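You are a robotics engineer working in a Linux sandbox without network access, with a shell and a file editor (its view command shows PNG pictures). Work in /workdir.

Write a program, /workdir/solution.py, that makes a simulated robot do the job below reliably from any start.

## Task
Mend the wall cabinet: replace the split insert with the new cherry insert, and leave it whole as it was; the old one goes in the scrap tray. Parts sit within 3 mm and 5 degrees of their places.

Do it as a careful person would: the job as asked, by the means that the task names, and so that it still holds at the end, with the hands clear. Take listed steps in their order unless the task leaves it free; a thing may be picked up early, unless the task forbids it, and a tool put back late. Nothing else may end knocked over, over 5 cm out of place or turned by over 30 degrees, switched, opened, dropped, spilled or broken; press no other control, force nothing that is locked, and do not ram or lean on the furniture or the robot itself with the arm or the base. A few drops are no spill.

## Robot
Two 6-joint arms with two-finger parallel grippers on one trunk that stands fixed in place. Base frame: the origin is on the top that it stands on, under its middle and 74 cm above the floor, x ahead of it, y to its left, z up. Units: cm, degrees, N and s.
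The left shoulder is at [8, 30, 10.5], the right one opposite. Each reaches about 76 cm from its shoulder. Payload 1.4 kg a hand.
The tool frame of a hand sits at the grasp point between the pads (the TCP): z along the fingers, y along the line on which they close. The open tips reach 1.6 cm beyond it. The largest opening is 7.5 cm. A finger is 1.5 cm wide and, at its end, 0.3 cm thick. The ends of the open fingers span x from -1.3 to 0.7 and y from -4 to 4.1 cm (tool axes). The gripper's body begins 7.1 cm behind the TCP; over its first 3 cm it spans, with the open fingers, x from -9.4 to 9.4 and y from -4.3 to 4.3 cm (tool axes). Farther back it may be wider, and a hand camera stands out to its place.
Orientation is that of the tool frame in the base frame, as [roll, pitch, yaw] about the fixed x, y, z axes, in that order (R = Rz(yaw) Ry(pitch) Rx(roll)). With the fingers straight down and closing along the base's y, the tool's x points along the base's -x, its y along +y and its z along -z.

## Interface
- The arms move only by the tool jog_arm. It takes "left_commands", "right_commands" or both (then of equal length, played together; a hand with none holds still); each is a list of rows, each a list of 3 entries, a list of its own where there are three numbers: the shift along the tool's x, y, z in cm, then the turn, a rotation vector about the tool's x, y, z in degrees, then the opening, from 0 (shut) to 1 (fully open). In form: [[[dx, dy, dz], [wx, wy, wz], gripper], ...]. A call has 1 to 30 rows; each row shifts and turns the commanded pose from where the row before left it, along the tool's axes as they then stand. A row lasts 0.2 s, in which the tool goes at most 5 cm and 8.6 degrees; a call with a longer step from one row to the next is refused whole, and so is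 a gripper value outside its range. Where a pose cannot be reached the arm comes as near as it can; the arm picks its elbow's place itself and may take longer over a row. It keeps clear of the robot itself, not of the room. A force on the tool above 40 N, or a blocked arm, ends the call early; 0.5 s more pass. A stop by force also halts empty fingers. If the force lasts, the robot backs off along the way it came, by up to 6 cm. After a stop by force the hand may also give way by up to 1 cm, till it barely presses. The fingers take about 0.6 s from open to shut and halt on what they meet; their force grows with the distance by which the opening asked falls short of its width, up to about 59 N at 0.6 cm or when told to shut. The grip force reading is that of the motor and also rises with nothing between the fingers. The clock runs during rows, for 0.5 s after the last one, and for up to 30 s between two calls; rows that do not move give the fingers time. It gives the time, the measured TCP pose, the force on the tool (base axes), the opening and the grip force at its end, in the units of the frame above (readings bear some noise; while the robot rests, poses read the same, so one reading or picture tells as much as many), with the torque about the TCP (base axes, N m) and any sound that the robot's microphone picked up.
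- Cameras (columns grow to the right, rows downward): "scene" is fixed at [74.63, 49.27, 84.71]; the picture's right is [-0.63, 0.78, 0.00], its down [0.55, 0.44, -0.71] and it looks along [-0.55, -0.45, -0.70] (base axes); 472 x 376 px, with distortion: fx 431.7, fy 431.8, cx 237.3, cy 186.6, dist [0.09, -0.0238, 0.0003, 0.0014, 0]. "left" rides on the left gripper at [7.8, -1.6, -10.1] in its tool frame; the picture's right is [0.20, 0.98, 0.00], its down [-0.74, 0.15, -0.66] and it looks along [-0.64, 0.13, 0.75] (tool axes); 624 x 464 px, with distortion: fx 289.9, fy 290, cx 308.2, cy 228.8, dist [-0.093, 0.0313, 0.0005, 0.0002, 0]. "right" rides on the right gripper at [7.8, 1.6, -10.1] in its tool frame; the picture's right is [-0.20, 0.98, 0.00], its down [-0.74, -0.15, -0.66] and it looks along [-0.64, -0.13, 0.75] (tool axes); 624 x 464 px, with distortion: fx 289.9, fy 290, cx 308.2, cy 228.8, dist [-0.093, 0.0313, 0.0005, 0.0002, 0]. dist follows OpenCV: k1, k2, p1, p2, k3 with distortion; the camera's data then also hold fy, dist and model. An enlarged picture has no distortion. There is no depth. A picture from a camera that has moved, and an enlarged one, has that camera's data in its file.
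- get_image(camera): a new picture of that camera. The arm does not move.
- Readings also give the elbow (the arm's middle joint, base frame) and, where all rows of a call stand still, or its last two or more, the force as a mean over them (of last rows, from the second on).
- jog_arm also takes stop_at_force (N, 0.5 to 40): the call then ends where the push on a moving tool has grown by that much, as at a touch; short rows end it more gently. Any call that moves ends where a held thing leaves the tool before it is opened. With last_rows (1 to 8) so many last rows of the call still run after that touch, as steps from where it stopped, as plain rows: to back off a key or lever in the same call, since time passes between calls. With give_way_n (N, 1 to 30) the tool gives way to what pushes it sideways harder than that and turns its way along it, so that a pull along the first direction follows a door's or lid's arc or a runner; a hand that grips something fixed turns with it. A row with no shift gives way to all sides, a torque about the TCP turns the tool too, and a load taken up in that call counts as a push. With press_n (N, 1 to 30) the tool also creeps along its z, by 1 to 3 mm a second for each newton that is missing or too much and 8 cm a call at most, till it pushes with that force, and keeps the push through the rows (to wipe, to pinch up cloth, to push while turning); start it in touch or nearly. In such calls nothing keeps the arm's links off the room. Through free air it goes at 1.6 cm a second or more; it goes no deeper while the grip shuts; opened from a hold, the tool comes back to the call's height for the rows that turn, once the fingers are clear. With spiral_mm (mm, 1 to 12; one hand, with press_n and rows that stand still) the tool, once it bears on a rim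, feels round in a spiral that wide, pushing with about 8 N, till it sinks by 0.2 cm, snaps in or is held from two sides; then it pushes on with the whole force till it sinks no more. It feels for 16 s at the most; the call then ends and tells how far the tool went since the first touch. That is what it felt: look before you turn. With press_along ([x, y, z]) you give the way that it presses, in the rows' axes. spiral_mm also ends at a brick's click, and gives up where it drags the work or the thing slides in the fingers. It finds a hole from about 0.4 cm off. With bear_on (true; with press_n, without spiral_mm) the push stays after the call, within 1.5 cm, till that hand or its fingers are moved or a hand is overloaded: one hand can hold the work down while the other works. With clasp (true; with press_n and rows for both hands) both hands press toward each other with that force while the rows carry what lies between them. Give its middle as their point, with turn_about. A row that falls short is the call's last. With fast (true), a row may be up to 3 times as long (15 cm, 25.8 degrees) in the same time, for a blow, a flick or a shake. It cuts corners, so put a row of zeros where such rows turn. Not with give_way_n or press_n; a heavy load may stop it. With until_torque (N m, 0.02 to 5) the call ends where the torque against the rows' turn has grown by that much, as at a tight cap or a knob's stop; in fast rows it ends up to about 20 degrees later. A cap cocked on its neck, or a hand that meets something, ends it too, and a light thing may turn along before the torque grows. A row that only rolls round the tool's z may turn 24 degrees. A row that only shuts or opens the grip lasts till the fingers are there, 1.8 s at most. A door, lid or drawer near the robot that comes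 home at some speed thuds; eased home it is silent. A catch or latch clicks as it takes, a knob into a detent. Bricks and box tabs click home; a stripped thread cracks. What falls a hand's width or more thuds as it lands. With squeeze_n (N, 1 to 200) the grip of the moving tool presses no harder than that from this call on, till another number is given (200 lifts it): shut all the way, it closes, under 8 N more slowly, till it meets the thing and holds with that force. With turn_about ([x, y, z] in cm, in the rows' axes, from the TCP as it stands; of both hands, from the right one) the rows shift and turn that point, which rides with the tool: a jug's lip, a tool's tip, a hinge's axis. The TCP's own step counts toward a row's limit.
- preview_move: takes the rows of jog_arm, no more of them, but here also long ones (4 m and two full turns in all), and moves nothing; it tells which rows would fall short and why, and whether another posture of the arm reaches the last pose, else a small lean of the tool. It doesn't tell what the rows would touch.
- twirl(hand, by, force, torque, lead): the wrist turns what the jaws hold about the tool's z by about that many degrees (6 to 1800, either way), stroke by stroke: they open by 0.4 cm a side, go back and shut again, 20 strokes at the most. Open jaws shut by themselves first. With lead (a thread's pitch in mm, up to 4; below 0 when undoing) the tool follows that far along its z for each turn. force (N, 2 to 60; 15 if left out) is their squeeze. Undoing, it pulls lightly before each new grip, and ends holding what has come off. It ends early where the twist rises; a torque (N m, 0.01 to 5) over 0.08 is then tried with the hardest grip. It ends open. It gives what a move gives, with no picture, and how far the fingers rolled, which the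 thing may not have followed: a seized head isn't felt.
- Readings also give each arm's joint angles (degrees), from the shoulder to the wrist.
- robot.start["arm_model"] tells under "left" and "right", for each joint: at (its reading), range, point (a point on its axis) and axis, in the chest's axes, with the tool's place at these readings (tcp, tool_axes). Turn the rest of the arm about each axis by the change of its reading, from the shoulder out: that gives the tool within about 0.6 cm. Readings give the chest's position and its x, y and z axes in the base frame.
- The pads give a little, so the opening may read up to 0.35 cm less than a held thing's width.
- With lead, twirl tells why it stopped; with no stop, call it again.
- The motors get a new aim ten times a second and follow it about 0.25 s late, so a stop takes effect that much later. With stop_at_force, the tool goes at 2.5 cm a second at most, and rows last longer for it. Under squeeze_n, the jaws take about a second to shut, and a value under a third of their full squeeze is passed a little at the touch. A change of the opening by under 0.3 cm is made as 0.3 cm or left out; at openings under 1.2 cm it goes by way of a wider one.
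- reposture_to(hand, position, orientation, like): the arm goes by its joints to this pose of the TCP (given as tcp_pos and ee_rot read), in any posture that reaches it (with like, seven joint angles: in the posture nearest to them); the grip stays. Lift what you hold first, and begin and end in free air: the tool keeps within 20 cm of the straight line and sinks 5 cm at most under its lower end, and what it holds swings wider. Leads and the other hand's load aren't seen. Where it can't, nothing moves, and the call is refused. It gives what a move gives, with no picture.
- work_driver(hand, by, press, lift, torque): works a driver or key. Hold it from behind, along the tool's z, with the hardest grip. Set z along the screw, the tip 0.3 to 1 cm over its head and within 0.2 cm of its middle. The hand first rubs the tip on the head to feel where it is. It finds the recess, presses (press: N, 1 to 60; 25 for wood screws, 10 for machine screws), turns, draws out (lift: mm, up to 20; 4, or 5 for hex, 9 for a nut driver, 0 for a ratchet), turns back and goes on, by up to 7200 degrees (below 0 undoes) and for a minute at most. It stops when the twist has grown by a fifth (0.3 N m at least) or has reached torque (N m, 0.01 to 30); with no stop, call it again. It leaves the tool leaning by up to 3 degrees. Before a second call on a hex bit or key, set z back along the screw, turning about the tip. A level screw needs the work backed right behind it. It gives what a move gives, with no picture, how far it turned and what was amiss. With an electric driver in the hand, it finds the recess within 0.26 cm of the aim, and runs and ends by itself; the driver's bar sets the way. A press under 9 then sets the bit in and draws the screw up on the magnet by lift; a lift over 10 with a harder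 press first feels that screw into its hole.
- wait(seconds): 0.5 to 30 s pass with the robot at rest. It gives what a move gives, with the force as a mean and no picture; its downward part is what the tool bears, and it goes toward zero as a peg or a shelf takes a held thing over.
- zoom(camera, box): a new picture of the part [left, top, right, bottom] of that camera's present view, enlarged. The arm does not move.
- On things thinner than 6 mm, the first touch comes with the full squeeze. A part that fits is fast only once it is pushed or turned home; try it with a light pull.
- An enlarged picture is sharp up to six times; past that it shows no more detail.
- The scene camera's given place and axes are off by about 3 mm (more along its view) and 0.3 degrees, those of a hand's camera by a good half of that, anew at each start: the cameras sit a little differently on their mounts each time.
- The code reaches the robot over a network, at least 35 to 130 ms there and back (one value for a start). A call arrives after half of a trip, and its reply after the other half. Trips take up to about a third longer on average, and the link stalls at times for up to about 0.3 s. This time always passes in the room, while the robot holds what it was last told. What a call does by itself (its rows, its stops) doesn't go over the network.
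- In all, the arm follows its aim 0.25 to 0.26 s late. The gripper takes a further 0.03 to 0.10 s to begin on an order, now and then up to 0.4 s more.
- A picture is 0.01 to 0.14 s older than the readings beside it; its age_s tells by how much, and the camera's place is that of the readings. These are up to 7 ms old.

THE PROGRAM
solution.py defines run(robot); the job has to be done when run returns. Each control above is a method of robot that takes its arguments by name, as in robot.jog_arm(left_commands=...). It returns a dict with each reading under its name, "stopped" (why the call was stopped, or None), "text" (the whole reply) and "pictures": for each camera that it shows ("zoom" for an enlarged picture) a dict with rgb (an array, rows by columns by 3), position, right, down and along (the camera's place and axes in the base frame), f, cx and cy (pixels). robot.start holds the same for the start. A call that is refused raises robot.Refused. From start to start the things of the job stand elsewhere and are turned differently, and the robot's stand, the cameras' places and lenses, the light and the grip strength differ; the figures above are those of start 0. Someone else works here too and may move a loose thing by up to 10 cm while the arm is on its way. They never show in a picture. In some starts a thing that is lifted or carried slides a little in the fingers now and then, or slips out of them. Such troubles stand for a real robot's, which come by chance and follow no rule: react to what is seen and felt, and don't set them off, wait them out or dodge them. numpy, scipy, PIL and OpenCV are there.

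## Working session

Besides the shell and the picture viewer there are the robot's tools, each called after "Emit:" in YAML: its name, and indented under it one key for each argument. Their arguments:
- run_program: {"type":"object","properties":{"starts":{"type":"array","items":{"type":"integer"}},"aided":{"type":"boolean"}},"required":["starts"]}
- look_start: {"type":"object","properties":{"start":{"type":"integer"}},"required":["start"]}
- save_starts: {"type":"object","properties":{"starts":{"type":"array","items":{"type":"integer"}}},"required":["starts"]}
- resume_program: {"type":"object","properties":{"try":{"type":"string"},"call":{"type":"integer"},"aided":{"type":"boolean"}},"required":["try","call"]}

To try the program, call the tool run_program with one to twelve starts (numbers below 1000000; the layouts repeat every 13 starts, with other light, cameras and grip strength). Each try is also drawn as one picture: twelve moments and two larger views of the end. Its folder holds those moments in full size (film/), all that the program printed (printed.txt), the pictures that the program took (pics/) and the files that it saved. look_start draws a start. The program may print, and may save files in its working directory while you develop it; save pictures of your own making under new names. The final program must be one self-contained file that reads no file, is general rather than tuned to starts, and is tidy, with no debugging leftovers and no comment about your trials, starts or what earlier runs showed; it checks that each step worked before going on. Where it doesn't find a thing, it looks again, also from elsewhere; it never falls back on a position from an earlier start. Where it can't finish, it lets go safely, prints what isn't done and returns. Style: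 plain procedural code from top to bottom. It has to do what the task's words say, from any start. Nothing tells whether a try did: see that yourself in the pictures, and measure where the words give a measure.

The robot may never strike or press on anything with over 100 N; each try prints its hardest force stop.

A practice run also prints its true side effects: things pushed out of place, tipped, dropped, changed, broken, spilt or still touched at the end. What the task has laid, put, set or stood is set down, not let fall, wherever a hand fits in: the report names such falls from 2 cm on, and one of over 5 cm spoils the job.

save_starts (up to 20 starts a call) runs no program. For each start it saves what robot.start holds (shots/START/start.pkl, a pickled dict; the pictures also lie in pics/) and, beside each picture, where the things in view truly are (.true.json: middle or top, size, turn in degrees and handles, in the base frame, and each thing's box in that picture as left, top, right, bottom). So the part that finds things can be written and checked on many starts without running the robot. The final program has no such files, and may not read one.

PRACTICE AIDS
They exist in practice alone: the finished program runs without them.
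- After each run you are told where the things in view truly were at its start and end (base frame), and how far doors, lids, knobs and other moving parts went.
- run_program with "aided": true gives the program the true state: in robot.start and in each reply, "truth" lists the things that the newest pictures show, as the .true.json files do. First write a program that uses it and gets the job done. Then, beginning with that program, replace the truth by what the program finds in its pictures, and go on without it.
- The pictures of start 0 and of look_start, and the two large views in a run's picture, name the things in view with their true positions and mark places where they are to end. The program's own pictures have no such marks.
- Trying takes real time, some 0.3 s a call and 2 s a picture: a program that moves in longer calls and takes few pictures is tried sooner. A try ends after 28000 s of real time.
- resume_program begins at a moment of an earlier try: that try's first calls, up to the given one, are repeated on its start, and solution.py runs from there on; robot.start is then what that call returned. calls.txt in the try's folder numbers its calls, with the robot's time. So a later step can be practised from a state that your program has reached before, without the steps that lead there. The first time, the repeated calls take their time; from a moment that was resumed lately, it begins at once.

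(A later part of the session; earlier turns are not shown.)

```bash
cd /workdir && cat src/c_vision.py
```

```text
# ---------------------------------------------------------------- seeing

def box(x0, x1, y0, y1, z0, z1):
    return np.array([[min(x0, x1), min(y0, y1), z0], [max(x0, x1), max(y0, y1), z1]], float)


def inside(P, boxes):
    return ((P[:, None] > boxes[:, 0]) & (P[:, None] < boxes[:, 1])).all(2).any(1)


def shape(boxes, spacing=0.45):
    """Boxes joined to one body, with points and directions along the creases of its surface."""
    boxes, eye = np.array(boxes), np.eye(3)
    rows = []
    for b in boxes:
        for a, i, j in ((0, 1, 2), (1, 0, 2), (2, 0, 1)):
            length = b[1, a] - b[0, a]
            along = np.arange(np.ceil(b[0, a] / spacing + 0.3), b[1, a] / spacing - 0.3) * spacing
            along = along if length > 2 * spacing else [b[0, a] + length / 2]
            for u in b[:, i]:
                for v in b[:, j]:
                    P = np.outer(along, eye[a]) + u * eye[i] + v * eye[j]
                    corners = np.array([s * eye[i] + t * eye[j] for s in (-1, 1) for t in (-1, 1)])
                    solid = np.array([inside(P + 0.02 * c, boxes) for c in corners]).T
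                    crease = solid.sum(1) % 2 == 1
                    out = -(solid @ corners)
                    rows.append(np.c_[P, np.tile(eye[a], (len(P), 1)), out, solid.sum(1) == 1][crease])
    rows = np.unique(np.vstack(rows).round(3), axis=0)
    bounds = np.array([boxes.min((0, 1)), boxes.max((0, 1))])
    hull = np.stack(np.meshgrid(*[np.linspace(a, b, int((b - a) / 5) + 2) for a, b in bounds.T]), -1).reshape(-1, 3)
    return {"boxes": boxes, "bounds": bounds, "hull": hull, "points": rows[:, :3], "along": rows[:, 3:6], "out": rows[:, 6:9], "convex": rows[:, 9] > 0}


def prepare(picture, mount=None, opening=0.0):
    """A picture freed of distortion, with a mask of what the hand's own fingers leave free."""
    rgb, f, c = picture["rgb"], picture["f"], np.array([picture["cx"], picture["cy"]])
    free = np.ones(rgb.shape[:2], np.uint8)
    if np.any(picture.get("dist", 0)):
        pad = 30 if picture["dist"][0] < 0 else 0
        K = np.array([[f, 0, c[0]], [0, picture.get("fy", f), c[1]], [0, 0, 1]])
        c = c + pad
        maps = cv2.initUndistortRectifyMap(K, np.array(picture["dist"], float), None,
                                           np.array([[f, 0, c[0]], [0, f, c[1]], [0, 0, 1]]),
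                                           (rgb.shape[1] + 2 * pad, rgb.shape[0] + 2 * pad), cv2.CV_32FC1)
        rgb = cv2.remap(rgb, *maps, cv2.INTER_CUBIC, borderMode=cv2.BORDER_REPLICATE)
        free = cv2.remap(free, *maps, cv2.INTER_NEAREST)
    view = {"rgb": rgb, "f": f, "c": c}
    if mount is not None:
        for part in hand_hulls(opening):
            outline = cv2.convexHull(project(view, apply(inv(mount), part)).astype(np.int32))
            cv2.fillConvexPoly(free, outline, 0)
    view["free"] = cv2.erode(free, np.ones((7, 7), np.uint8), borderValue=0) > 0
    view["tone"] = cv2.GaussianBlur(np.log(rgb.astype(np.float32) + 25), (0, 0), 0.7)
    return view


def hand_hulls(opening):
    """Corners of the two fingers and of the gripper's body, in the tool's frame."""
    g = opening / 2
    finger = np.array([(0.3, 0, 1.7), (-1.3, 0, 1.7), (0.3, 0.35, 1.7), (-1.3, 0.35, 1.7), (0.7, 0, -5.0),
                       (0.7, 2.3, -4.6), (0.7, 2.3, -6.8), (0.7, 0, -6.8), (-9.4, 0, -6.8), (-9.4, 0, -5.2)])
    body = np.array([(x, y, z) for x in (0.7, -9) for y in (-4.8, 4.8) for z in (-6.0, -9.5)])
    return [(finger + (0, g, 0)) * (1, s, 1) for s in (-1, 1)] + [body]


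def project(view, P):
    return view["c"] + view["f"] * P[..., :2] / np.maximum(P[..., 2:], 0.3)


def hidden(P, eye, solids, balls):
    """Which points are cut off from the eye by the placed boxes or by the balls."""
    cut = np.zeros(len(P), bool)
    for T, boxes in solids:
        A = apply(inv(T), P)
        D = apply(inv(T), eye) - A
        D = np.where(np.abs(D) < 1e-9, 1e-9, D)[:, None]
        t0, t1 = (boxes[:, 0] - A[:, None]) / D, (boxes[:, 1] - A[:, None]) / D
        cut |= (np.maximum(np.minimum(t0, t1).max(2), 0) < np.minimum(np.maximum(t0, t1).min(2), 1)).any(1)
    if balls is not None:
        D = eye - P
        V = balls[0] - P[:, None]
        t = np.clip(np.einsum("nkj,nj->nk", V, D) / (D * D).sum(1)[:, None], 0, 1)
        cut |= (norm(V - t[..., None] * D[:, None], axis=2) < balls[1]).any(1)
    return cut


def in_view(view, uv):
    col, row = np.round(uv[..., 0]).astype(int), np.round(uv[..., 1]).astype(int)
    rows, cols = view["free"].shape
    return (col >= 0) & (col < cols) & (row >= 0) & (row < rows) & view["free"][row.clip(0, rows - 1), col.clip(0, cols - 1)]


def visible(view, camera, T, body, solids):
    """Indices of the body's crease points that the view shows."""
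    P = apply(inv(camera) @ T, body["points"])
    k = np.flatnonzero((P[:, 2] > 2) & in_view(view, project(view, P)))
    lifted = apply(T, body["points"][k] + 0.02 * body["out"][k])
    return k[~hidden(lifted, camera[:3, 3], solids, view.get("balls"))]


def outline(view, M, points, along):
    """Points in the camera's frame and in the picture, their edges' normals there, and the edges' foreshortening."""
    P = apply(M, points)
    uv = project(view, P)
    d = project(view, P + 0.01 * along @ M[:3, :3].T) - uv
    length = norm(d, axis=1) + 1e-9
    return P, uv, np.c_[-d[:, 1], d[:, 0]] / length[:, None], 100 * length


def edge_offsets(view, uv, normal, reach):
    """How far along its normal the likeliest edge of the picture lies from each point, and its strength."""
    s = np.arange(-np.ceil(reach) - 1.5, np.ceil(reach) + 1.6, 0.5)
    tangent = np.c_[normal[:, 1], -normal[:, 0]]
    profile = 0
    for t in (-2, -1, 0, 1, 2):
        grid = ((uv + t * tangent)[:, None] + s[None, :, None] * normal[:, None]).astype(np.float32)
        profile = profile + cv2.remap(view["tone"], grid[..., 0], grid[..., 1], cv2.INTER_CUBIC,
                                      borderMode=cv2.BORDER_REPLICATE) / 5
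    g = norm(profile[:, 2:] - profile[:, :-2], axis=2)
    s = s[2:-2]
    peak = (g[:, 1:-1] >= g[:, :-2]) & (g[:, 1:-1] > g[:, 2:])
    merit = peak * g[:, 1:-1] / (g[:, 1:-1] + 0.12) * np.exp(-0.5 * (s / (0.6 * reach)) ** 2)
    k, n = merit.argmax(1), np.arange(len(uv))
    a, b, c = g[n, k], g[n, k + 1], g[n, k + 2]
    return s[k] + 0.25 * np.clip((a - c) / (a - 2 * b + c - 1e-9), -1, 1), b * peak[n, k]


def edge_maps(view, blur):
    """Edge strength of the picture for twelve directions, softened by blur pixels."""
    if ("maps", blur) not in view:
        gx, gy = (cv2.Sobel(view["tone"], cv2.CV_32F, 1 - k, k) / 8 for k in (0, 1))
        maps = []
        for a in np.radians(np.arange(12) * 15):
            across = norm(gx * np.cos(a) + gy * np.sin(a), axis=2)
            lengthwise = norm(gy * np.cos(a) - gx * np.sin(a), axis=2)
            g = np.maximum(across - 2 * lengthwise - 0.01, 0).astype(np.float32)
            g = g / (g + 0.06)
            size = int(blur) * 2 + 1
            g = cv2.dilate(cv2.GaussianBlur(g, (0, 0), 0.8), cv2.getStructuringElement(cv2.MORPH_ELLIPSE, (size, size)))
            maps.append(cv2.GaussianBlur(g, (0, 0), 0.5 + blur / 2))
        view["maps", blur] = np.array(maps)
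    return view["maps", blur]


def match(view, M, points, along, blur):
    """For each of many poses in the camera's frame: the mean edge strength under the points."""
    maps, scores = edge_maps(view, blur), []
    both = np.r_[points, points + 0.05 * along].T.astype(np.float32)
    for k in range(0, len(M), 2000):
        part = M[k:k + 2000].astype(np.float32)
        uv = project(view, (part[:, :3, :3] @ both + part[:, :3, 3:]).transpose(0, 2, 1))
        uv, d = uv[:, :len(points)], uv[:, len(points):] - uv[:, :len(points)]
        turn = np.round(np.arctan2(d[..., 0], -d[..., 1]) * (12 / np.pi)).astype(int) % 12
        col = np.round(uv[..., 0]).astype(int).clip(0, maps.shape[2] - 1)
        row = np.round(uv[..., 1]).astype(int).clip(0, maps.shape[1] - 1)
        scores.append(np.where(in_view(view, uv), maps[turn, row, col], 0.1).mean(1))
    return np.concatenate(scores)


def skew(P):
    return np.cross(P[:, None, :], np.eye(3)[None]).transpose(0, 2, 1)


def adjust(poses, views, bodies, links, reaches=(6, 4, 3, 2, 2, 1.5)):
    """Fits the poses of cameras and bodies to the edges in the views.

    A link (a, b, Z, spread) says that b lies at Z in a's frame, or in the base frame where a is None.
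    Gives the poses, their covariances and, for each view and body, the points seen and the share that fit.
    """
    poses = dict(poses)
    at = {name: slice(6 * k, 6 * k + 6) for k, name in enumerate(poses)}
    size = 6 * len(poses)
    for reach in reaches:
        solids = [(poses[name], body["boxes"]) for name, body in bodies.items()]
        found, support = [], {}
        for number, view in enumerate(views):
            camera = poses[view["camera"]]
            for name, body in bodies.items():
                k = visible(view, camera, poses[name], body, solids)
                support[number, name] = (0, 0.0)
                if len(k) > 3:
                    P, uv, normal, scale = outline(view, inv(camera) @ poses[name], body["points"][k], body["along"][k])
                    offset, strength = edge_offsets(view, uv, normal, reach * view.get("wide", 1.0))
                    worth = np.minimum(0.45 * scale / 4, 1.5) * np.where(body["convex"][k], 1.0, 0.4)
                    weight = worth * strength ** 2 / (strength ** 2 + 0.06 ** 2)
                    found.append((view, name, body["points"][k], uv + offset[:, None] * normal, normal, weight))
                    near = np.abs(offset) < 1.0 * view.get("wide", 1.0)
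                    support[number, name] = (worth.sum(), (weight * near).sum() / worth.sum())
        for _ in range(3):
            H, g = np.zeros((size, size)), np.zeros(size)
            for view, name, points, target, normal, weight in found:
                M = inv(poses[view["camera"]]) @ poses[name]
                P = apply(M, points)
                r = ((project(view, P) - target) * normal).sum(1)
                G = np.c_[normal, -(normal * P[:, :2]).sum(1) / P[:, 2]] * (view["f"] / P[:, 2:])
                J = np.zeros((len(P), size))
                J[:, at[view["camera"]]] = -np.c_[G, np.radians(np.cross(P, G))]
                J[:, at[name]] = np.c_[G @ M[:3, :3], np.radians(np.cross(points, G @ M[:3, :3]))]
                wide = view.get("wide", 1.0)
                W = weight / (1 + (r / (0.3 * reach * wide)) ** 2) ** 2 / (1.2 * wide) ** 2
                H += J.T @ (J * W[:, None])
                g += J.T @ (W * r)
            for a, b, Z, spread in links:
                root = np.diag(1 / np.array(spread, float)) if np.ndim(spread) == 1 else inv(np.linalg.cholesky(spread))
                M = poses[b] if a is None else inv(poses[a]) @ poses[b]
                J = np.zeros((6, size))
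                J[:, at[b]] = root
                if a is not None:
                    J[:, at[a]] = -root @ carry(M)
                H += J.T @ J
                g += J.T @ root @ untwist(inv(Z) @ M)
            d = -np.linalg.solve(H, g)
            poses = {name: T @ twist(d[at[name]]) for name, T in poses.items()}
    C = inv(H)
    return poses, {(a, b): C[at[a], at[b]] for a in poses for b in poses}, support


def carry(M):
    """Turns a small twist of a frame into the twist of a frame that rides at M in it."""
    R = M[:3, :3].T
    A = np.zeros((6, 6))
    A[:3, :3] = A[3:, 3:] = R
    A[:3, 3:] = np.radians(R @ np.cross(np.eye(3), M[:3, 3]).T)
    return A


def draw(rng, spread, count):
    """Random twists with that spread (sizes or a covariance), the null twist first."""
    root = np.diag(spread) if np.ndim(spread) == 1 else np.linalg.cholesky(spread)
    V = rng.normal(size=(count, 6)) @ root.T
    V[0] = 0
    return V


def search(score, spread, blurs=(8, 4, 2, 1), count=4000, keep=3):
    """The few distinct twists within about that spread that score best, refined from coarse to fine."""
    rng = np.random.default_rng(2)
    V, scale = draw(rng, spread, count), 0.3
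    for blur in blurs:
        V = V[np.argsort(-score(V, blur))]
        heads = V[:60] if blur != blurs[-1] else V[:1]
        if blur != blurs[-1]:
            V = np.r_[heads, np.repeat(heads, 30, 0) + scale * draw(rng, spread, 30 * len(heads))]
            scale *= 0.55
    root = np.diag(spread) if np.ndim(spread) == 1 else np.linalg.cholesky(spread)
    best = []
    for v in V[:300]:
        if len(best) < keep and all(norm(np.linalg.solve(root, v - u)) > 0.5 for u in best):
            best.append(v)
    return best


def thin(k, most=220):
    return k[np.random.default_rng(3).permutation(len(k))[:most]]
```

```bash
cd /workdir && cat src/d_world.py src/z_dev.py
```

```text
# ---------------------------------------------------------------- the things and where they are

def mirrored(*boxes):
    return [box(*b[:, 0], *(s * b[:, 1]), *b[:, 2]) for b in boxes for s in (-1, 1)]


# The carcass's frame lies on the table under its middle: x toward the panelled side, y along it, z up.
SHAPES = {
    "carcass": shape([
        box(-6, 6, -16, 16, 0, 1.35), box(-4.6, 3.4, -0.5, 0.5, 1.35, 10.6), box(-4.6, 3.4, 0.5, 13.8, 7, 7.95),
        *mirrored(box(-5.4, 3.95, 14.1, 15.4, 1.35, 20.48), box(3.95, 5.6, 14.75, 15.4, 1.35, 20.48),
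                  box(1.65, 2.15, 14.55, 15.05, 20.48, 21.25), box(-3.55, -3.05, 14.55, 15.05, 20.48, 21.25)),
        box(4, 5.2, -14.6, 14.6, 1.35, 3.7), box(4, 5.2, -1.3, 1.3, 3.7, 9.45), box(4.4, 4.8, -12.3, 12.3, 3.7, 9.45),
        box(4, 4.35, -11.8, 11.8, 9.45, 12.3), box(4.85, 5.2, -11.8, 11.8, 9.45, 12.3),
        box(4.35, 4.85, -11.8, 11.8, 9.45, 11.7)]),
    "stile": shape([box(-0.6, -0.25, -1.4, 1.4, 0, 14.4), box(0.25, 0.6, -1.4, 1.4, 0, 14.4),
                    box(-0.25, 0.25, -0.8, 1.4, 0, 14.4), box(-0.2, 0.2, -0.66, 0.74, 14.4, 15.5)]),
    "muntin": shape([box(-0.6, -0.25, -1.3, 1.3, 0, 5.8), box(0.25, 0.6, -1.3, 1.3, 0, 5.8),
                     box(-0.25, 0.25, -0.7, 0.7, 0, 5.8), box(-0.2, 0.2, -0.7, 0.7, 5.8, 6.9)], 0.3),
    "board": shape([box(-6, 6, -16, 16, 0, 1.2), box(4, 5.2, -11, 11, 1.2, 3.8)]),
    "rail": shape([box(-0.6, 0.6, -14.6, 14.6, 0, 3)]),
    "insert": shape([box(-0.2, 0.2, -5.75, 5.75, 0, 6.9)]),
}
SEATS = {"board": pose((0, 0, 20.5)), "rail": pose((4.6, 0, 18.1)), "muntin": pose((4.6, 0, 12.3)),
         "left stile": flat(4.6, 13.2, 0, 3.7), "right stile": flat(4.6, -13.2, 180, 3.7),
         "old": pose((4.6, 6.55, 11.7)), "sound": pose((4.6, -6.55, 11.7))}
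PLAY = {"stile": (0.03, 0.03, 0.005, 0.2, 0.3, 1.5), "muntin": (0.03, 0.03, 0.005, 0.5, 0.5, 1.5)}
SEATED = np.array([0.03, 0.03, 0.02, 0.1, 0.1, 0.1])
STILL = np.array([0.03, 0.03, 0.005, 0.01, 0.01, 0.1])
NUDGED = np.array([0.3, 0.3, 0.005, 0.01, 0.01, 1.0])
HAND_PLAY = np.array([0.08, 0.08, 0.08, 0.2, 0.2, 0.2])


def note(w, name, on, T, spread, kind=None):
    """Keeps in mind that a thing lies at T on another, in a hand, or on the table (None), within that spread."""
    kind = kind or w["things"][name]["kind"]
    w["things"][name] = {"on": on, "at": T, "spread": np.array(spread, float), "kind": kind}


def place_of(w, name):
    if name in HANDS:
        return tool(w, name)
    thing = w["things"][name]
    return thing["at"] if thing["on"] is None else place_of(w, thing["on"]) @ thing["at"]


def take(w, camera, around=None):
    """A view of this camera; an enlarged one if points are given that it should hold."""
    mount = w["mount"].get(camera)
    if around is None:
        picture = call(w, "get_image", camera=camera)["pictures"][camera]
    else:
        lens = w["lens"][camera]
        T = w["scene"][0] if camera == "scene" else tool(w, camera) @ mount
        K = np.array([[lens["f"], 0, lens["cx"]], [0, lens["fy"], lens["cy"]], [0, 0, 1]])
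        P = apply(inv(T), around)
        uv = cv2.projectPoints(P, np.zeros(3), np.zeros(3), K, np.array(lens["dist"], float))[0][:, 0]
        size = np.array(lens["rgb"].shape[1::-1])
        low, high = (uv.min(0) - 4).clip(0, size - 40), (uv.max(0) + 4).clip(40, size)
        picture = call(w, "zoom", camera=camera, box=[int(v) for v in (*low, *high)])["pictures"]["zoom"]
    view = prepare(picture, mount, gap(w, camera) if camera in HANDS else 0)
    balls = [arm_balls(w["arm"][hand], angles(w, hand), gap(w, hand)) for hand in HANDS if hand != camera]
    view["balls"] = (np.vstack([b[0][0] for b in balls]), np.concatenate([b[1] for b in balls]))
    view["camera"] = camera
    if around is not None:
        view["wide"] = max(1.0, view["f"] / P[:, 2].mean() / 20)
    return view


def sure(thing):
    return thing["spread"][:3].max() < 0.11


def interpret(w, views):
    """Fits all cameras and things to the views: the doubtful ones are sought first."""
    things = w["things"]
    bodies = {name: SHAPES[thing["kind"]] for name, thing in things.items()}
    links, spreads = [], {}
    poses = {name: place_of(w, name) for name in things}
    for hand in HANDS:
        poses[hand] = tool(w, hand) @ w["mount"][hand]
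        J = sensitivity(w["ideal"][hand], w["errors"][hand][0], angles(w, hand), w["mount"][hand])[1][0]
        spreads[hand] = J @ w["errors"][hand][1] @ J.T + np.diag(HAND_PLAY ** 2)
    poses["scene"], spreads["scene"] = w["scene"]
    links += [(None, camera, poses[camera], spread) for camera, spread in spreads.items()]
    for name, thing in things.items():
        seen_from = inv(w["mount"][thing["on"]]) if thing["on"] in HANDS else np.eye(4)
        links.append((thing["on"], name, seen_from @ thing["at"], thing["spread"]))

    def riders(name):
        return [name] + [n for child, thing in things.items() if thing["on"] == name for n in riders(child)]

    def moved(poses, name, v):
        D = poses[name] @ twist(v) @ inv(poses[name])
        return {n: D @ T if n in riders(name) else T for n, T in poses.items()}

    def options(poses, name, spread, unknown):
        """The likeliest twists of one camera or thing, with what rides on it, against all that is known."""
        solids = [(poses[n], body["boxes"]) for n, body in bodies.items()]
        group, jobs = riders(name), []
        for view in views:
            carried = view["camera"] in group
            names = [n for n in bodies if (n in group) != carried and (n in group or n not in unknown)]
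            if names and view["camera"] not in unknown and view.get("wide", 1) < 1.3:
                shown = [(inv(poses[name]) @ poses[n], bodies[n], visible(view, poses[view["camera"]], poses[n], bodies[n], solids))
                         for n in names]
                P = np.vstack([apply(T, body["points"][k]) for T, body, k in shown])
                D = np.vstack([body["along"][k] @ T[:3, :3].T for T, body, k in shown])
                k = thin(np.arange(len(P)))
                if len(k) > 8:
                    jobs.append((view, inv(poses[view["camera"]]) @ poses[name], P[k], D[k], carried))
        if not jobs:
            return [np.zeros(6)]

        def score(V, blur):
            return sum(len(P) * match(view, M @ (inv(twists(V)) if carried else twists(V)), P, D, blur)
                       for view, M, P, D, carried in jobs) / sum(len(job[2]) for job in jobs)

        sizes = spread if np.ndim(spread) == 1 else np.sqrt(np.diag(spread))
        pixels = 12 * sizes[:3].max() + 4 * sizes[3:].max()
        blurs = [b for b in (8, 4, 2, 1) if b < max(pixels / 2, 3)]
        return search(score, 1.3 * spread if np.ndim(spread) == 1 else 1.7 * spread, blurs, int(np.clip(12 * pixels ** 2, 500, 12000)))

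    cameras = [view["camera"] for view in views]
    doubtful = [(name, things[name]["spread"]) for name in things if not sure(things[name]) and name == "carcass"]
    doubtful += [(c, spreads[c]) for c in spreads if c in cameras and (c in HANDS or spreads[c][0, 0] > 0.01)]
    doubtful += [(name, things[name]["spread"]) for name in things if not sure(things[name]) and name != "carcass"]
    guesses, unknown = [poses], {name for name, _ in doubtful}
    for name, spread in doubtful:
        unknown.discard(name)
        first, *others = options(guesses[0], name, spread, unknown)
        guesses = [moved(g, name, first) for g in guesses] + [moved(guesses[0], name, v) for v in others[:1]]
    fits = [adjust(guess, views, bodies, links, (4, 3, 2)) for guess in guesses]
    best = max(fits, key=lambda fit: sum(count * share for count, share in fit[2].values()) / (1e-9 + sum(count for count, _ in fit[2].values())))
    return (*adjust(best[0], views, bodies, links, (2, 1.5, 1.5)), spreads)


def tally(support, views, names, camera=None):
    """How many points of these things were in view, and the share of them that fit."""
    rows = [v for (number, name), v in support.items() if name in names and camera in (None, views[number]["camera"])]
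    count = sum(n for n, _ in rows)
    return count, sum(n * share for n, share in rows) / max(count, 1e-9)


def learn(w, views):
    """Takes from the views where the things are and how the arms are bent."""
    poses, C, support, spreads = interpret(w, views)
    things = w["things"]
    fixed = [name for name, thing in things.items() if thing["on"] not in HANDS]
    for hand in HANDS:
        count, share = tally(support, views, fixed, hand)
        if count > 40 and share > 0.42:
            gain, axes = np.linalg.eigh(inv(C[hand, hand]) - inv(spreads[hand]))
            q = angles(w, hand)
            rides = inv(chain(w["ideal"][hand], q)[0][0]) @ reading(w, hand) @ w["mount"][hand]
            w["sightings"][hand].append((q, rides, poses[hand], axes / gain.clip(0.01) @ axes.T))
            w["errors"][hand] = calibrate(w["ideal"][hand], w["errors"][hand][0], w["sightings"][hand][-40:])
            w["arm"][hand] = bent(w["ideal"][hand], w["errors"][hand][0])
    if tally(support, views, fixed, "scene")[1] > 0.42:
        w["scene"] = (poses["scene"], C["scene", "scene"] + np.diag([0.005] * 6) ** 2)
    for name, thing in things.items():
        count, share = tally(support, views, [name])
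        thing["seen"] = (count, share)
        if count > 15 and share > 0.3:
            on = thing["on"]
            base = np.eye(4) if on is None else tool(w, on) if on in HANDS else poses[on]
            thing["at"] = inv(base) @ poses[name]
    w["last"] = poses
    return poses, support


def cabinet_points(w, low=0.0, high=25.0):
    return apply(place_of(w, "carcass"), [(x, y, z) for x in (-6, 6) for y in (-16, 0, 16) for z in (low, high)])


def look(w, *cameras):
    views = [take(w, *c) if type(c) is tuple else take(w, c, cabinet_points(w, 6, 27) if c == "scene" else None) for c in cameras]
    return learn(w, views)


def obstacles(w):
    found = [(place_of(w, name), SHAPES[thing["kind"]]["bounds"]) for name, thing in w["things"].items() if thing["on"] not in HANDS]
    return found + [(pose(), b) for b in (box(10, 36, 14, 48, 0, 2.5), box(10, 36, -43, -32, 0, 1.5), box(-8, 2, -4, 4, 0, 80), box(-40, -6, -65, -8, 0, 32),
                                          box(38, 100, -120, -42, -70, 17))]


def grip_pose(T, hand, point, tilt):
    """The tool closing across a part's faces at this point of it, leaning along the part away from the hand's side."""
    return T @ pose(point, rot((0, 0, -90 if hand == "left" else 90)) @ rot((0, 180 - tilt, 0)))


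# ---- dev hooks
import pickle, time, builtins
np.set_printoptions(precision=2, suppress=True, linewidth=200)
_learn = learn
_N = [0]
def _truth(w, name):
    return [t for t in w.get("truth", []) if t["name"] == name]
def learn(w, views):
    _N[0] += 1
    keep = {k: v for k, v in w.items() if k not in ("robot", "lens")}
    keep["now"] = {k: v for k, v in w["now"].items() if k != "pictures"}
    slim = [{k: v for k, v in view.items() if k != "tone"} for view in views]
    for v in slim: v["rgb"] = cv2.imencode(".png", v["rgb"])[1]; v["free"] = cv2.imencode(".png", v["free"].astype(np.uint8))[1]
    blob = pickle.dumps((keep, slim))
    before = {h: tool(w, h) for h in HANDS}
    t0 = time.process_time()
    out = _learn(w, views)
    poses, support = out[:2]
    pickle.dump((blob, poses), open("look%03d.pkl" % _N[0], "wb"))
    txt = "look%03d t=%.0f c%d %.1fs" % (_N[0], w["now"]["t"], _C[0], time.process_time() - t0)
    for i, v in enumerate(views):
        txt += " | " + v["camera"][0] + " " + " ".join("%s:%d/%.2f" % (n[:3] if " " not in n else n[0]+"st", c, s) for (k, n), (c, s) in support.items() if k == i and c > 8)
        if v["camera"] in HANDS: txt += " d%s" % np.round(untwist(inv(before[v["camera"]]) @ poses[v["camera"]] @ inv(w["mount"][v["camera"]])), 1)
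    print(txt)
    return out
_call = call
_C = [0]
def call(w, name, **args):
    _C[0] += 1
    r = _call(w, name, **args)
    if "truth" in r: w["truth"] = r["truth"]
    if r.get("stopped"): print("   STOP c%d" % _C[0], r["stopped"])
    for k in r:
        if "sound" in k or "heard" in k: print("   SOUND c%d" % _C[0], k, r[k])
    return r
def state(w, hand, tag=""):
    C = place_of(w, "carcass")
    print("  ", tag, "c%d" % _C[0], hand, "tcp", apply(inv(C), tool(w, hand)[:3, 3]), "lag", reading(w, hand)[:3, 3] - w["aim"][hand][:3, 3],
          untwist(inv(w["aim"][hand]) @ reading(w, hand))[3:], "F", w["now"][hand + "_contact_force"], "gap", gap(w, hand), "q", angles(w, hand).round())

def checkpoint(w, tag):
    keep = {k: v for k, v in w.items() if k != "robot"}
    keep["now"] = {k: v for k, v in w["now"].items() if k != "pictures"}
    pickle.dump((keep, _C[0], _N[0]), open("cp_%s.pkl" % tag, "wb")); print("== checkpoint", tag, "call", _C[0], "t", w["now"]["t"])
def restore(robot, path):
    w, _C[0], _N[0] = pickle.load(open("/workdir/runs/" + path, "rb")); w["robot"] = robot
    print("resumed off by", [untwist(inv(reading(w, h)) @ reading({"now": robot.start}, h)) for h in HANDS], [gap(w, h) - gap({"now": robot.start}, h) for h in HANDS]); w["now"] = robot.start
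    return w
def truth(w, *keys):
    print("    truth", [(t["name"][:14], t.get("centre"), t.get("yaw"), t.get("tilt")) for t in w.get("truth", []) if any(k in t["name"] for k in keys)])
def view_from(w, hand, az, el, d, pts=None):
    C=place_of(w,'carcass');s=w['arm'][hand]['side'];a=np.radians(az*s);e=np.radians(el)
    q=view_posture(w,hand,cabinet_points(w,8,22) if pts is None else apply(C,pts),C[:3,:3]@np.array([np.cos(a)*np.cos(e),np.sin(a)*np.cos(e),np.sin(e)]),d)
    travel(w,hand,q)
```

```bash
cd /workdir && cat src/x_two.py; cat dbg.py; cat mont.py; cat dv.py; ls runs
```

```text
def go(w,h,T):
    Q,m=solve(w['arm'][h],T);print('margin',m,Q.round());assert m[0]>0;travel(w,h,Q[0]);settle(w,h,T,0.2,2)
def pick(w,h,name,point,tilt,lift,above=4,opening=3.5):
    set_grip(w,h,opening)
    go(w,h,shifted(grip_pose(place_of(w,name),h,point,tilt),(0,0,above)));look(w,h,other(h),'scene')
    G=grip_pose(place_of(w,name),h,point,tilt);glide(w,h,[G]);settle(w,h,G);state(w,h,'at')
    set_grip(w,h,0);state(w,h,'shut')
    note(w,name,h,inv(tool(w,h))@place_of(w,name),[.2,.2,.2,1,1,1])
    G=tool(w,h)
    glide(w,h,[shifted(G,(0,0,1))],.5);settle(w,h,shifted(G,(0,0,1)),.2,1);glide(w,h,[shifted(G,(0,0,lift))],1);state(w,h,'lift')
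    assert gap(w,h)>.15
    look(w,h,other(h),'scene')
def put(w,h,name,T,opening=3.5):
    G=T@inv(w['things'][name]['at'])
    go(w,h,shifted(G,(0,0,4)));state(w,h,'over');assert gap(w,h)>.15
    A=w['things'][name]['at'];w['things'][name]['spread']=np.array([.2,.5,.7,4,1,1]);look(w,h,'scene');print('slid',untwist(inv(A)@w['things'][name]['at']));G=T@inv(w['things'][name]['at'])
    glide(w,h,[shifted(G,(0,0,.3))],.5);state(w,h,'near')
    Q=solve(w['arm'][h],shifted(G,(0,0,-.3)))[0];follow(w,h,chain(w['ideal'][h],Q)[0],.3,1,1);state(w,h,'down')
    note(w,name,None,T,[.3,.3,.1,.2,.2,1.5])
    set_grip(w,h,opening);glide(w,h,[shifted(tool(w,h),(0,0,6))])

def cube(T,p,r): return apply(T,np.array(p)+np.array([(x,y,z) for x in(-1,1) for y in(-1,1) for z in(-1,1)])*r)
def slot(w):
    a=apply(place_of(w,'muntin'),(0,.7,5.8));b=apply(place_of(w,'left stile'),(0,-.8,14.4));c=(a+b)/2
    return flat(c[0],c[1],np.degrees(np.arctan2(*(b-a)[1::-1]))-90,11.7)
def seat(w,name): return slot(w) if name in('old','new') else place_of(w,'carcass')@SEATS[name]
def peer(w,h,name):
    C=place_of(w,'carcass');o=other(h)
    if name in('old','new'): look(w,h,o,'scene',(o,cube(C,(4.6,1,18.5),(1,2.5,2.5))),(o,cube(C,(4.6,12.5,18.5),(1,2.5,2.5))),(h,cube(C,(4.6,1,18.5),(2,3,3))))
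    else: look(w,h,o,'scene',(o,cube(C,(4.6,-9,20),(2,7,3))),(o,cube(C,(2,13,20),(4,3,3))))
def off(w,name,T): return untwist(inv(T)@w['last'][name])
def servo(w,h,name,rel,n=4,tol=.06):
    for k in range(n):
        peer(w,h,name);T=seat(w,name)@rel;d=off(w,name,T);print('   servo',d)
        L=SHAPES[w['things'][name]['kind']]['bounds'][1,1]
        if abs(d[0])+np.radians(abs(d[5]))*L<tol and abs(d[1])<tol*1.3 and abs(d[2])<.15: return
        if k<n-1: glide(w,h,[T@inv(w['last'][name])@tool(w,h)],.5)
def fit(w,h,name,high,low):
    G=seat(w,name)@pose((0,0,high+1.5))@inv(w['things'][name]['at'])
    if norm(tool(w,h)[:3,3]-G[:3,3])>5: go(w,h,G)
    else: glide(w,h,[G])
    w['things'][name]['spread']=np.array([.15,.5,.7,3,.7,.7])
    servo(w,h,name,pose((0,0,high+.4)),2,.15);w['things'][name]['spread']=np.array([.1,.1,.1,.4,.4,.4])
    servo(w,h,name,pose((0,0,low+.25)))
    for z in ([low-1,0] if low>3 else [0]):
        G=shifted(tool(w,h),(0,0,z-off(w,name,seat(w,name))[2]));glide(w,h,[G],.3 if z or low<3 else .8);state(w,h,'down');peer(w,h,name);d=off(w,name,seat(w,name));print('   after',d)
        if d[2]>z+.4: return False
    follow(w,h,[shifted(reading(w,h),(0,0,-.3))],.3,1);set_grip(w,h,3.5);note(w,name,'carcass',SEATS[name],[.1,.1,.1,.3,.3,.3]);glide(w,h,[shifted(tool(w,h),(0,0,4.5))]);peer(w,h,name);print('   final',off(w,name,seat(w,name)))
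    truth(w,'carcass','split','long rail','board')
    return True
def run(robot):
    w=restore(robot,'011_start13/cp_out.pkl')
    for n,k in(('muntin','muntin'),('left stile','stile'),('right stile','stile')): note(w,n,'carcass',SEATS[n],PLAY[k],k)
    top=[(4.6,y,z) for y in (-1,15) for z in (16,23)]
    view_from(w,'right',25,35,24,top)
    for k in range(3):
        if fit(w,'left','old',7.5,6.4): break
    else: return
    view_from(w,'left',45,15,32);look(w,'left')
    checkpoint(w,'in')
    h='right'
    pick(w,h,'rail',(0,0,1.7),35,4.5);checkpoint(w,'rail')
    for k in range(3):
        if fit(w,h,'rail',2.4,1.1): break
    else: return
    pick(w,h,'board',(4.6,0,2.75),42,4);checkpoint(w,'board')
    for k in range(3):
        if fit(w,h,'board',1.2,.8): break
import cv2,numpy as np
def overlay(S,view,poses,bodies,scale=2,crop=None):
    im=view['rgb'][:,:,::-1].copy();im[~view['free']]=(im[~view['free']]*.6+(60,0,0)).astype(np.uint8)
    im=cv2.resize(im,None,fx=scale,fy=scale,interpolation=cv2.INTER_CUBIC)
    solids=[(poses[n],b['boxes']) for n,b in bodies.items()];cam=poses[view['camera']];U=[]
    for c,(n,b) in zip([(0,255,0),(255,0,255),(255,128,0),(0,0,255),(0,255,255),(255,255,255)],bodies.items()):
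        k=S.visible(view,cam,poses[n],b,solids)
        uv=(S.project(view,S.apply(S.inv(cam)@poses[n],b['points'][k]))+.5)*scale-.5;U.append(uv)
        for u in uv: cv2.circle(im,tuple((u*16).astype(int)),10,c,-1,cv2.LINE_AA,4)
    if crop:
        U=np.vstack(U)
        if len(U):
            a=np.maximum(U.min(0)-crop,0).astype(int);b=(U.max(0)+crop).astype(int);im=im[a[1]:b[1],a[0]:b[0]]
    return im
import sys,cv2,numpy as np
def mont(files,out,cols,scale=1.0,label=True):
    ims=[]
    for f in files:
        im=cv2.imread(f) if isinstance(f,str) else f
        im=cv2.resize(im,None,fx=scale,fy=scale,interpolation=cv2.INTER_CUBIC if scale>1 else cv2.INTER_AREA)
        if label and isinstance(f,str): cv2.putText(im,'/'.join(f.split('/')[-3::2]),(3,14),0,0.5,(0,255,255),1)
        ims.append(im)
    H=max(i.shape[0] for i in ims);W=max(i.shape[1] for i in ims)
    rows=(len(ims)+cols-1)//cols
    o=np.zeros((rows*H,cols*W,3),np.uint8)
    for k,i in enumerate(ims): o[k//cols*H:k//cols*H+i.shape[0],k%cols*W:k%cols*W+i.shape[1]]=i
    cv2.imwrite(out,o)
if __name__=='__main__':
    mont(sys.argv[4:],sys.argv[1],int(sys.argv[2]),float(sys.argv[3]))
import json,cv2,numpy as np,glob,pickle
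from kin import *
np.set_printoptions(precision=2,suppress=True,linewidth=200)
def load(png):
    d=json.load(open(png[:-4]+'.json'));d={k:(np.array(v) if isinstance(v,list) else v) for k,v in d.items()}
    d['rgb']=cv2.imread(png)[:,:,::-1].copy();return d
def camT(p):
    return T_(Rot.from_matrix(np.c_[p['right'],p['down'],p['along']]).as_matrix(),p['position'])
def ray(p,uv):
    K=np.array([[p['f'],0,p['cx']],[0,p.get('fy',p['f']),p['cy']],[0,0,1.]])
    x=cv2.undistortPoints(np.array([[uv]],float),K,np.array(p.get('dist',np.zeros(5)),float))[0,0]
    return np.r_[x,1]
def hit(p,uv,axis,val,T=None):
    T=camT(p) if T is None else T
    d=T[:3,:3]@ray(p,uv);o=T[:3,3];return o+d*(val-o[axis])/d[axis]
002_start0
003_start6
004_start0
005_start0
005_start8
006_start0
007_start0
008_start0
009_start0
010_start0
011_start13
012_start26
013_start13
```

```bash
cd /workdir && cat src/x_open.py && ls shots shots/100 shots/100/pics && cat shots/100/pics/*scene.true.json | head -c 3500; python3 mont.py v/m.png 2 1.5 shots/100/pics/000_scene.png shots/102/pics/000_scene.png shots/100/pics/000_left.png shots/100/pics/000_right.png
```

```text
def go(w,h,T):
    Q,m=solve(w['arm'][h],T);print('margin',m,Q.round());assert m[0]>0;travel(w,h,Q[0]);settle(w,h,T,0.2,2)
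def pick(w,h,name,point,tilt,lift,above=4,opening=3.5):
    set_grip(w,h,opening)
    go(w,h,shifted(grip_pose(place_of(w,name),h,point,tilt),(0,0,above)));look(w,h,other(h),'scene')
    G=grip_pose(place_of(w,name),h,point,tilt);glide(w,h,[G]);settle(w,h,G);state(w,h,'at')
    set_grip(w,h,0);state(w,h,'shut')
    note(w,name,h,inv(tool(w,h))@place_of(w,name),[.2,.2,.2,1,1,1])
    G=tool(w,h)
    glide(w,h,[shifted(G,(0,0,1))],.5);settle(w,h,shifted(G,(0,0,1)),.2,1);glide(w,h,[shifted(G,(0,0,lift))],1);state(w,h,'lift')
    assert gap(w,h)>.15
    look(w,h,other(h),'scene')
def put(w,h,name,T,opening=3.5):
    G=T@inv(w['things'][name]['at'])
    go(w,h,shifted(G,(0,0,4)));state(w,h,'over');assert gap(w,h)>.15
    A=w['things'][name]['at'];w['things'][name]['spread']=np.array([.2,.5,.7,4,1,1]);look(w,h,'scene');print('slid',untwist(inv(A)@w['things'][name]['at']));G=T@inv(w['things'][name]['at'])
    glide(w,h,[shifted(G,(0,0,.3))],.5);state(w,h,'near')
    Q=solve(w['arm'][h],shifted(G,(0,0,-.3)))[0];follow(w,h,chain(w['ideal'][h],Q)[0],.3,1,1);state(w,h,'down')
    note(w,name,None,T,[.3,.3,.1,.2,.2,1.5])
    set_grip(w,h,opening);glide(w,h,[shifted(tool(w,h),(0,0,6))])
def run(robot):
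    w=begin(robot)
    t=[t for t in robot.start['truth'] if t['name']=='wall cabinet carcass'][0]
    note(w,'carcass',None,flat(*t['centre'][:2],t['yaw']-90),STILL,'carcass')
    for n in SEATS: note(w,n,'carcass',SEATS[n],SEATED,n if n in SHAPES else 'insert')
    for az,el,d in((30,20,35),(80,40,35)):
        for hand in HANDS: view_from(w,hand,az,el,d)
        look(w,'left','right','scene')
    view_from(w,'left',45,15,32);look(w,'left')
    h='right'
    pick(w,h,'board',(4.6,0,2.75),42,4)
    put(w,h,'board',flat(18,-52,-90));look(w,h,'scene');truth(w,'board','carcass')
    pick(w,h,'rail',(0,0,1.7),35,4.5)
    put(w,h,'rail',place_of(w,'board')@pose((-1.5,0,1.2)));look(w,h,'scene');truth(w,'board','rail')
    checkpoint(w,'open')
    top=[(4.6,y,z) for y in (0,15) for z in (17,21)]
    C=place_of(w,'carcass')
    def zooms(*cams):
        for c in cams:
            for y in (0,13): take(w,c,apply(C,[(x,y+d,z) for x in (3.5,5.5) for d in (-2,2) for z in (17.5,20.5)]))
    view_from(w,'left',60,60,18,top);view_from(w,'right',10,30,22,top);look(w,'left','right','scene');zooms('left','right')
    pick(w,'left','old',(0,0,5.2),40,8.6,6)
    checkpoint(w,'out');zooms('right')
    view_from(w,'left',60,30,35);view_from(w,'right',20,65,16,top);look(w,'right','scene');zooms('right')
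    view_from(w,'right',70,40,16,top);look(w,'right','scene');zooms('right')
shots:
0
1
10
100
101
102
103
104
105
106
107
108
109
11
110
111
112
113
114
115
116
117
118
119
12
2
3
4
5
6
7
8
9

shots/100:
pics
start.pkl

shots/100/pics:
000_left.json
000_left.png
000_left.true.json
000_right.json
000_right.png
000_right.true.json
000_scene.json
000_scene.png
000_scene.true.json
{"time_s": 0.0, "things": [{"name": "wall cabinet carcass", "centre": [17.5, -2.2, 10.7], "size": [32.0, 12.0, 21.3], "yaw": 107.0, "tilt": 0, "foot_top_z": [0.0, 21.3], "box": [174, 146, 276, 214]}, {"name": "long rail", "centre": [21.9, -0.8, 2.2], "size": [29.2, 1.2, 3.0], "yaw": 107.0, "tilt": 0, "foot_top_z": [0.7, 3.7], "box": [183, 175, 259, 208]}, {"name": "long rail", "centre": [21.9, -0.8, 19.6], "size": [29.2, 1.2, 3.0], "yaw": 107.0, "tilt": 180, "foot_top_z": [18.1, 21.1], "box": [177, 147, 261, 181]}, {"name": "tenoned rail", "centre": [21.9, -0.8, 10.9], "size": [24.7, 1.2, 2.8], "yaw": 107.0, "tilt": 0, "foot_top_z": [9.5, 12.3], "box": [187, 163, 252, 193]}, {"name": "long stile", "centre": [25.7, -13.5, 10.9], "size": [2.8, 1.2, 16.6], "yaw": -73.0, "tilt": 0, "foot_top_z": [2.6, 19.2], "box": [178, 149, 191, 178]}, {"name": "short muntin", "centre": [21.9, -0.8, 6.6], "size": [2.6, 1.2, 8.0], "yaw": 107.0, "tilt": 0, "foot_top_z": [2.6, 10.6], "box": [216, 179, 224, 191]}, {"name": "long stile", "centre": [18.0, 11.8, 10.9], "size": [2.8, 1.2, 16.6], "yaw": 107.0, "tilt": 0, "foot_top_z": [2.6, 19.2], "box": [251, 178, 261, 205]}, {"name": "short muntin", "centre": [21.9, -0.8, 15.2], "size": [2.6, 1.2, 8.0], "yaw": 107.0, "tilt": 0, "foot_top_z": [11.2, 19.2], "box": [214, 164, 223, 177]}, {"name": "cherry insert", "centre": [23.8, -7.1, 6.5], "size": [11.5, 0.4, 6.9], "yaw": 107.0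, "tilt": 0, "foot_top_z": [3.1, 10.0], "box": [189, 168, 217, 187]}, {"name": "cherry insert", "centre": [19.9, 5.4, 6.5], "size": [11.5, 0.4, 6.9], "yaw": 107.0, "tilt": 0, "foot_top_z": [3.1, 10.0], "box": [223, 182, 252, 201]}, {"name": "cherry insert", "centre": [23.8, -7.1, 15.1], "size": [11.5, 0.4, 6.9], "yaw": 107.0, "tilt": 0, "foot_top_z": [11.7, 18.6], "box": [186, 153, 215, 173]}, {"name": "cherry insert", "centre": [34.0, 27.2, 3.7], "size": [11.5, 0.4, 6.9], "yaw": 90.0, "tilt": 0, "foot_top_z": [0.3, 7.2], "box": [264, 265, 276, 279]}, {"name": "cabinet top board", "centre": [17.5, -2.2, 22.4], "size": [32.0, 12.0, 3.8], "yaw": 107.0, "tilt": 0, "foot_top_z": [20.5, 24.3], "box": [170, 117, 280, 180]}, {"name": "split insert", "centre": [19.9, 5.4, 15.1], "size": [11.5, 0.4, 6.9], "yaw": 107.0, "tilt": 0, "foot_top_z": [11.7, 18.6], "box": [222, 167, 252, 187]}, {"name": "scrap tray", "top": [26.7, 41.5, 0.4], "size": [8.9, 14.4], "yaw": 90.0}, {"name": "scrap tray", "centre": [26.7, 41.5, 1.1], "size": [9.5, 15.0, 2.2], "yaw": 90.0, "tilt": 0, "foot_top_z": [0.0, 2.2], "box": [285, 254, 339, 312]}]}
```

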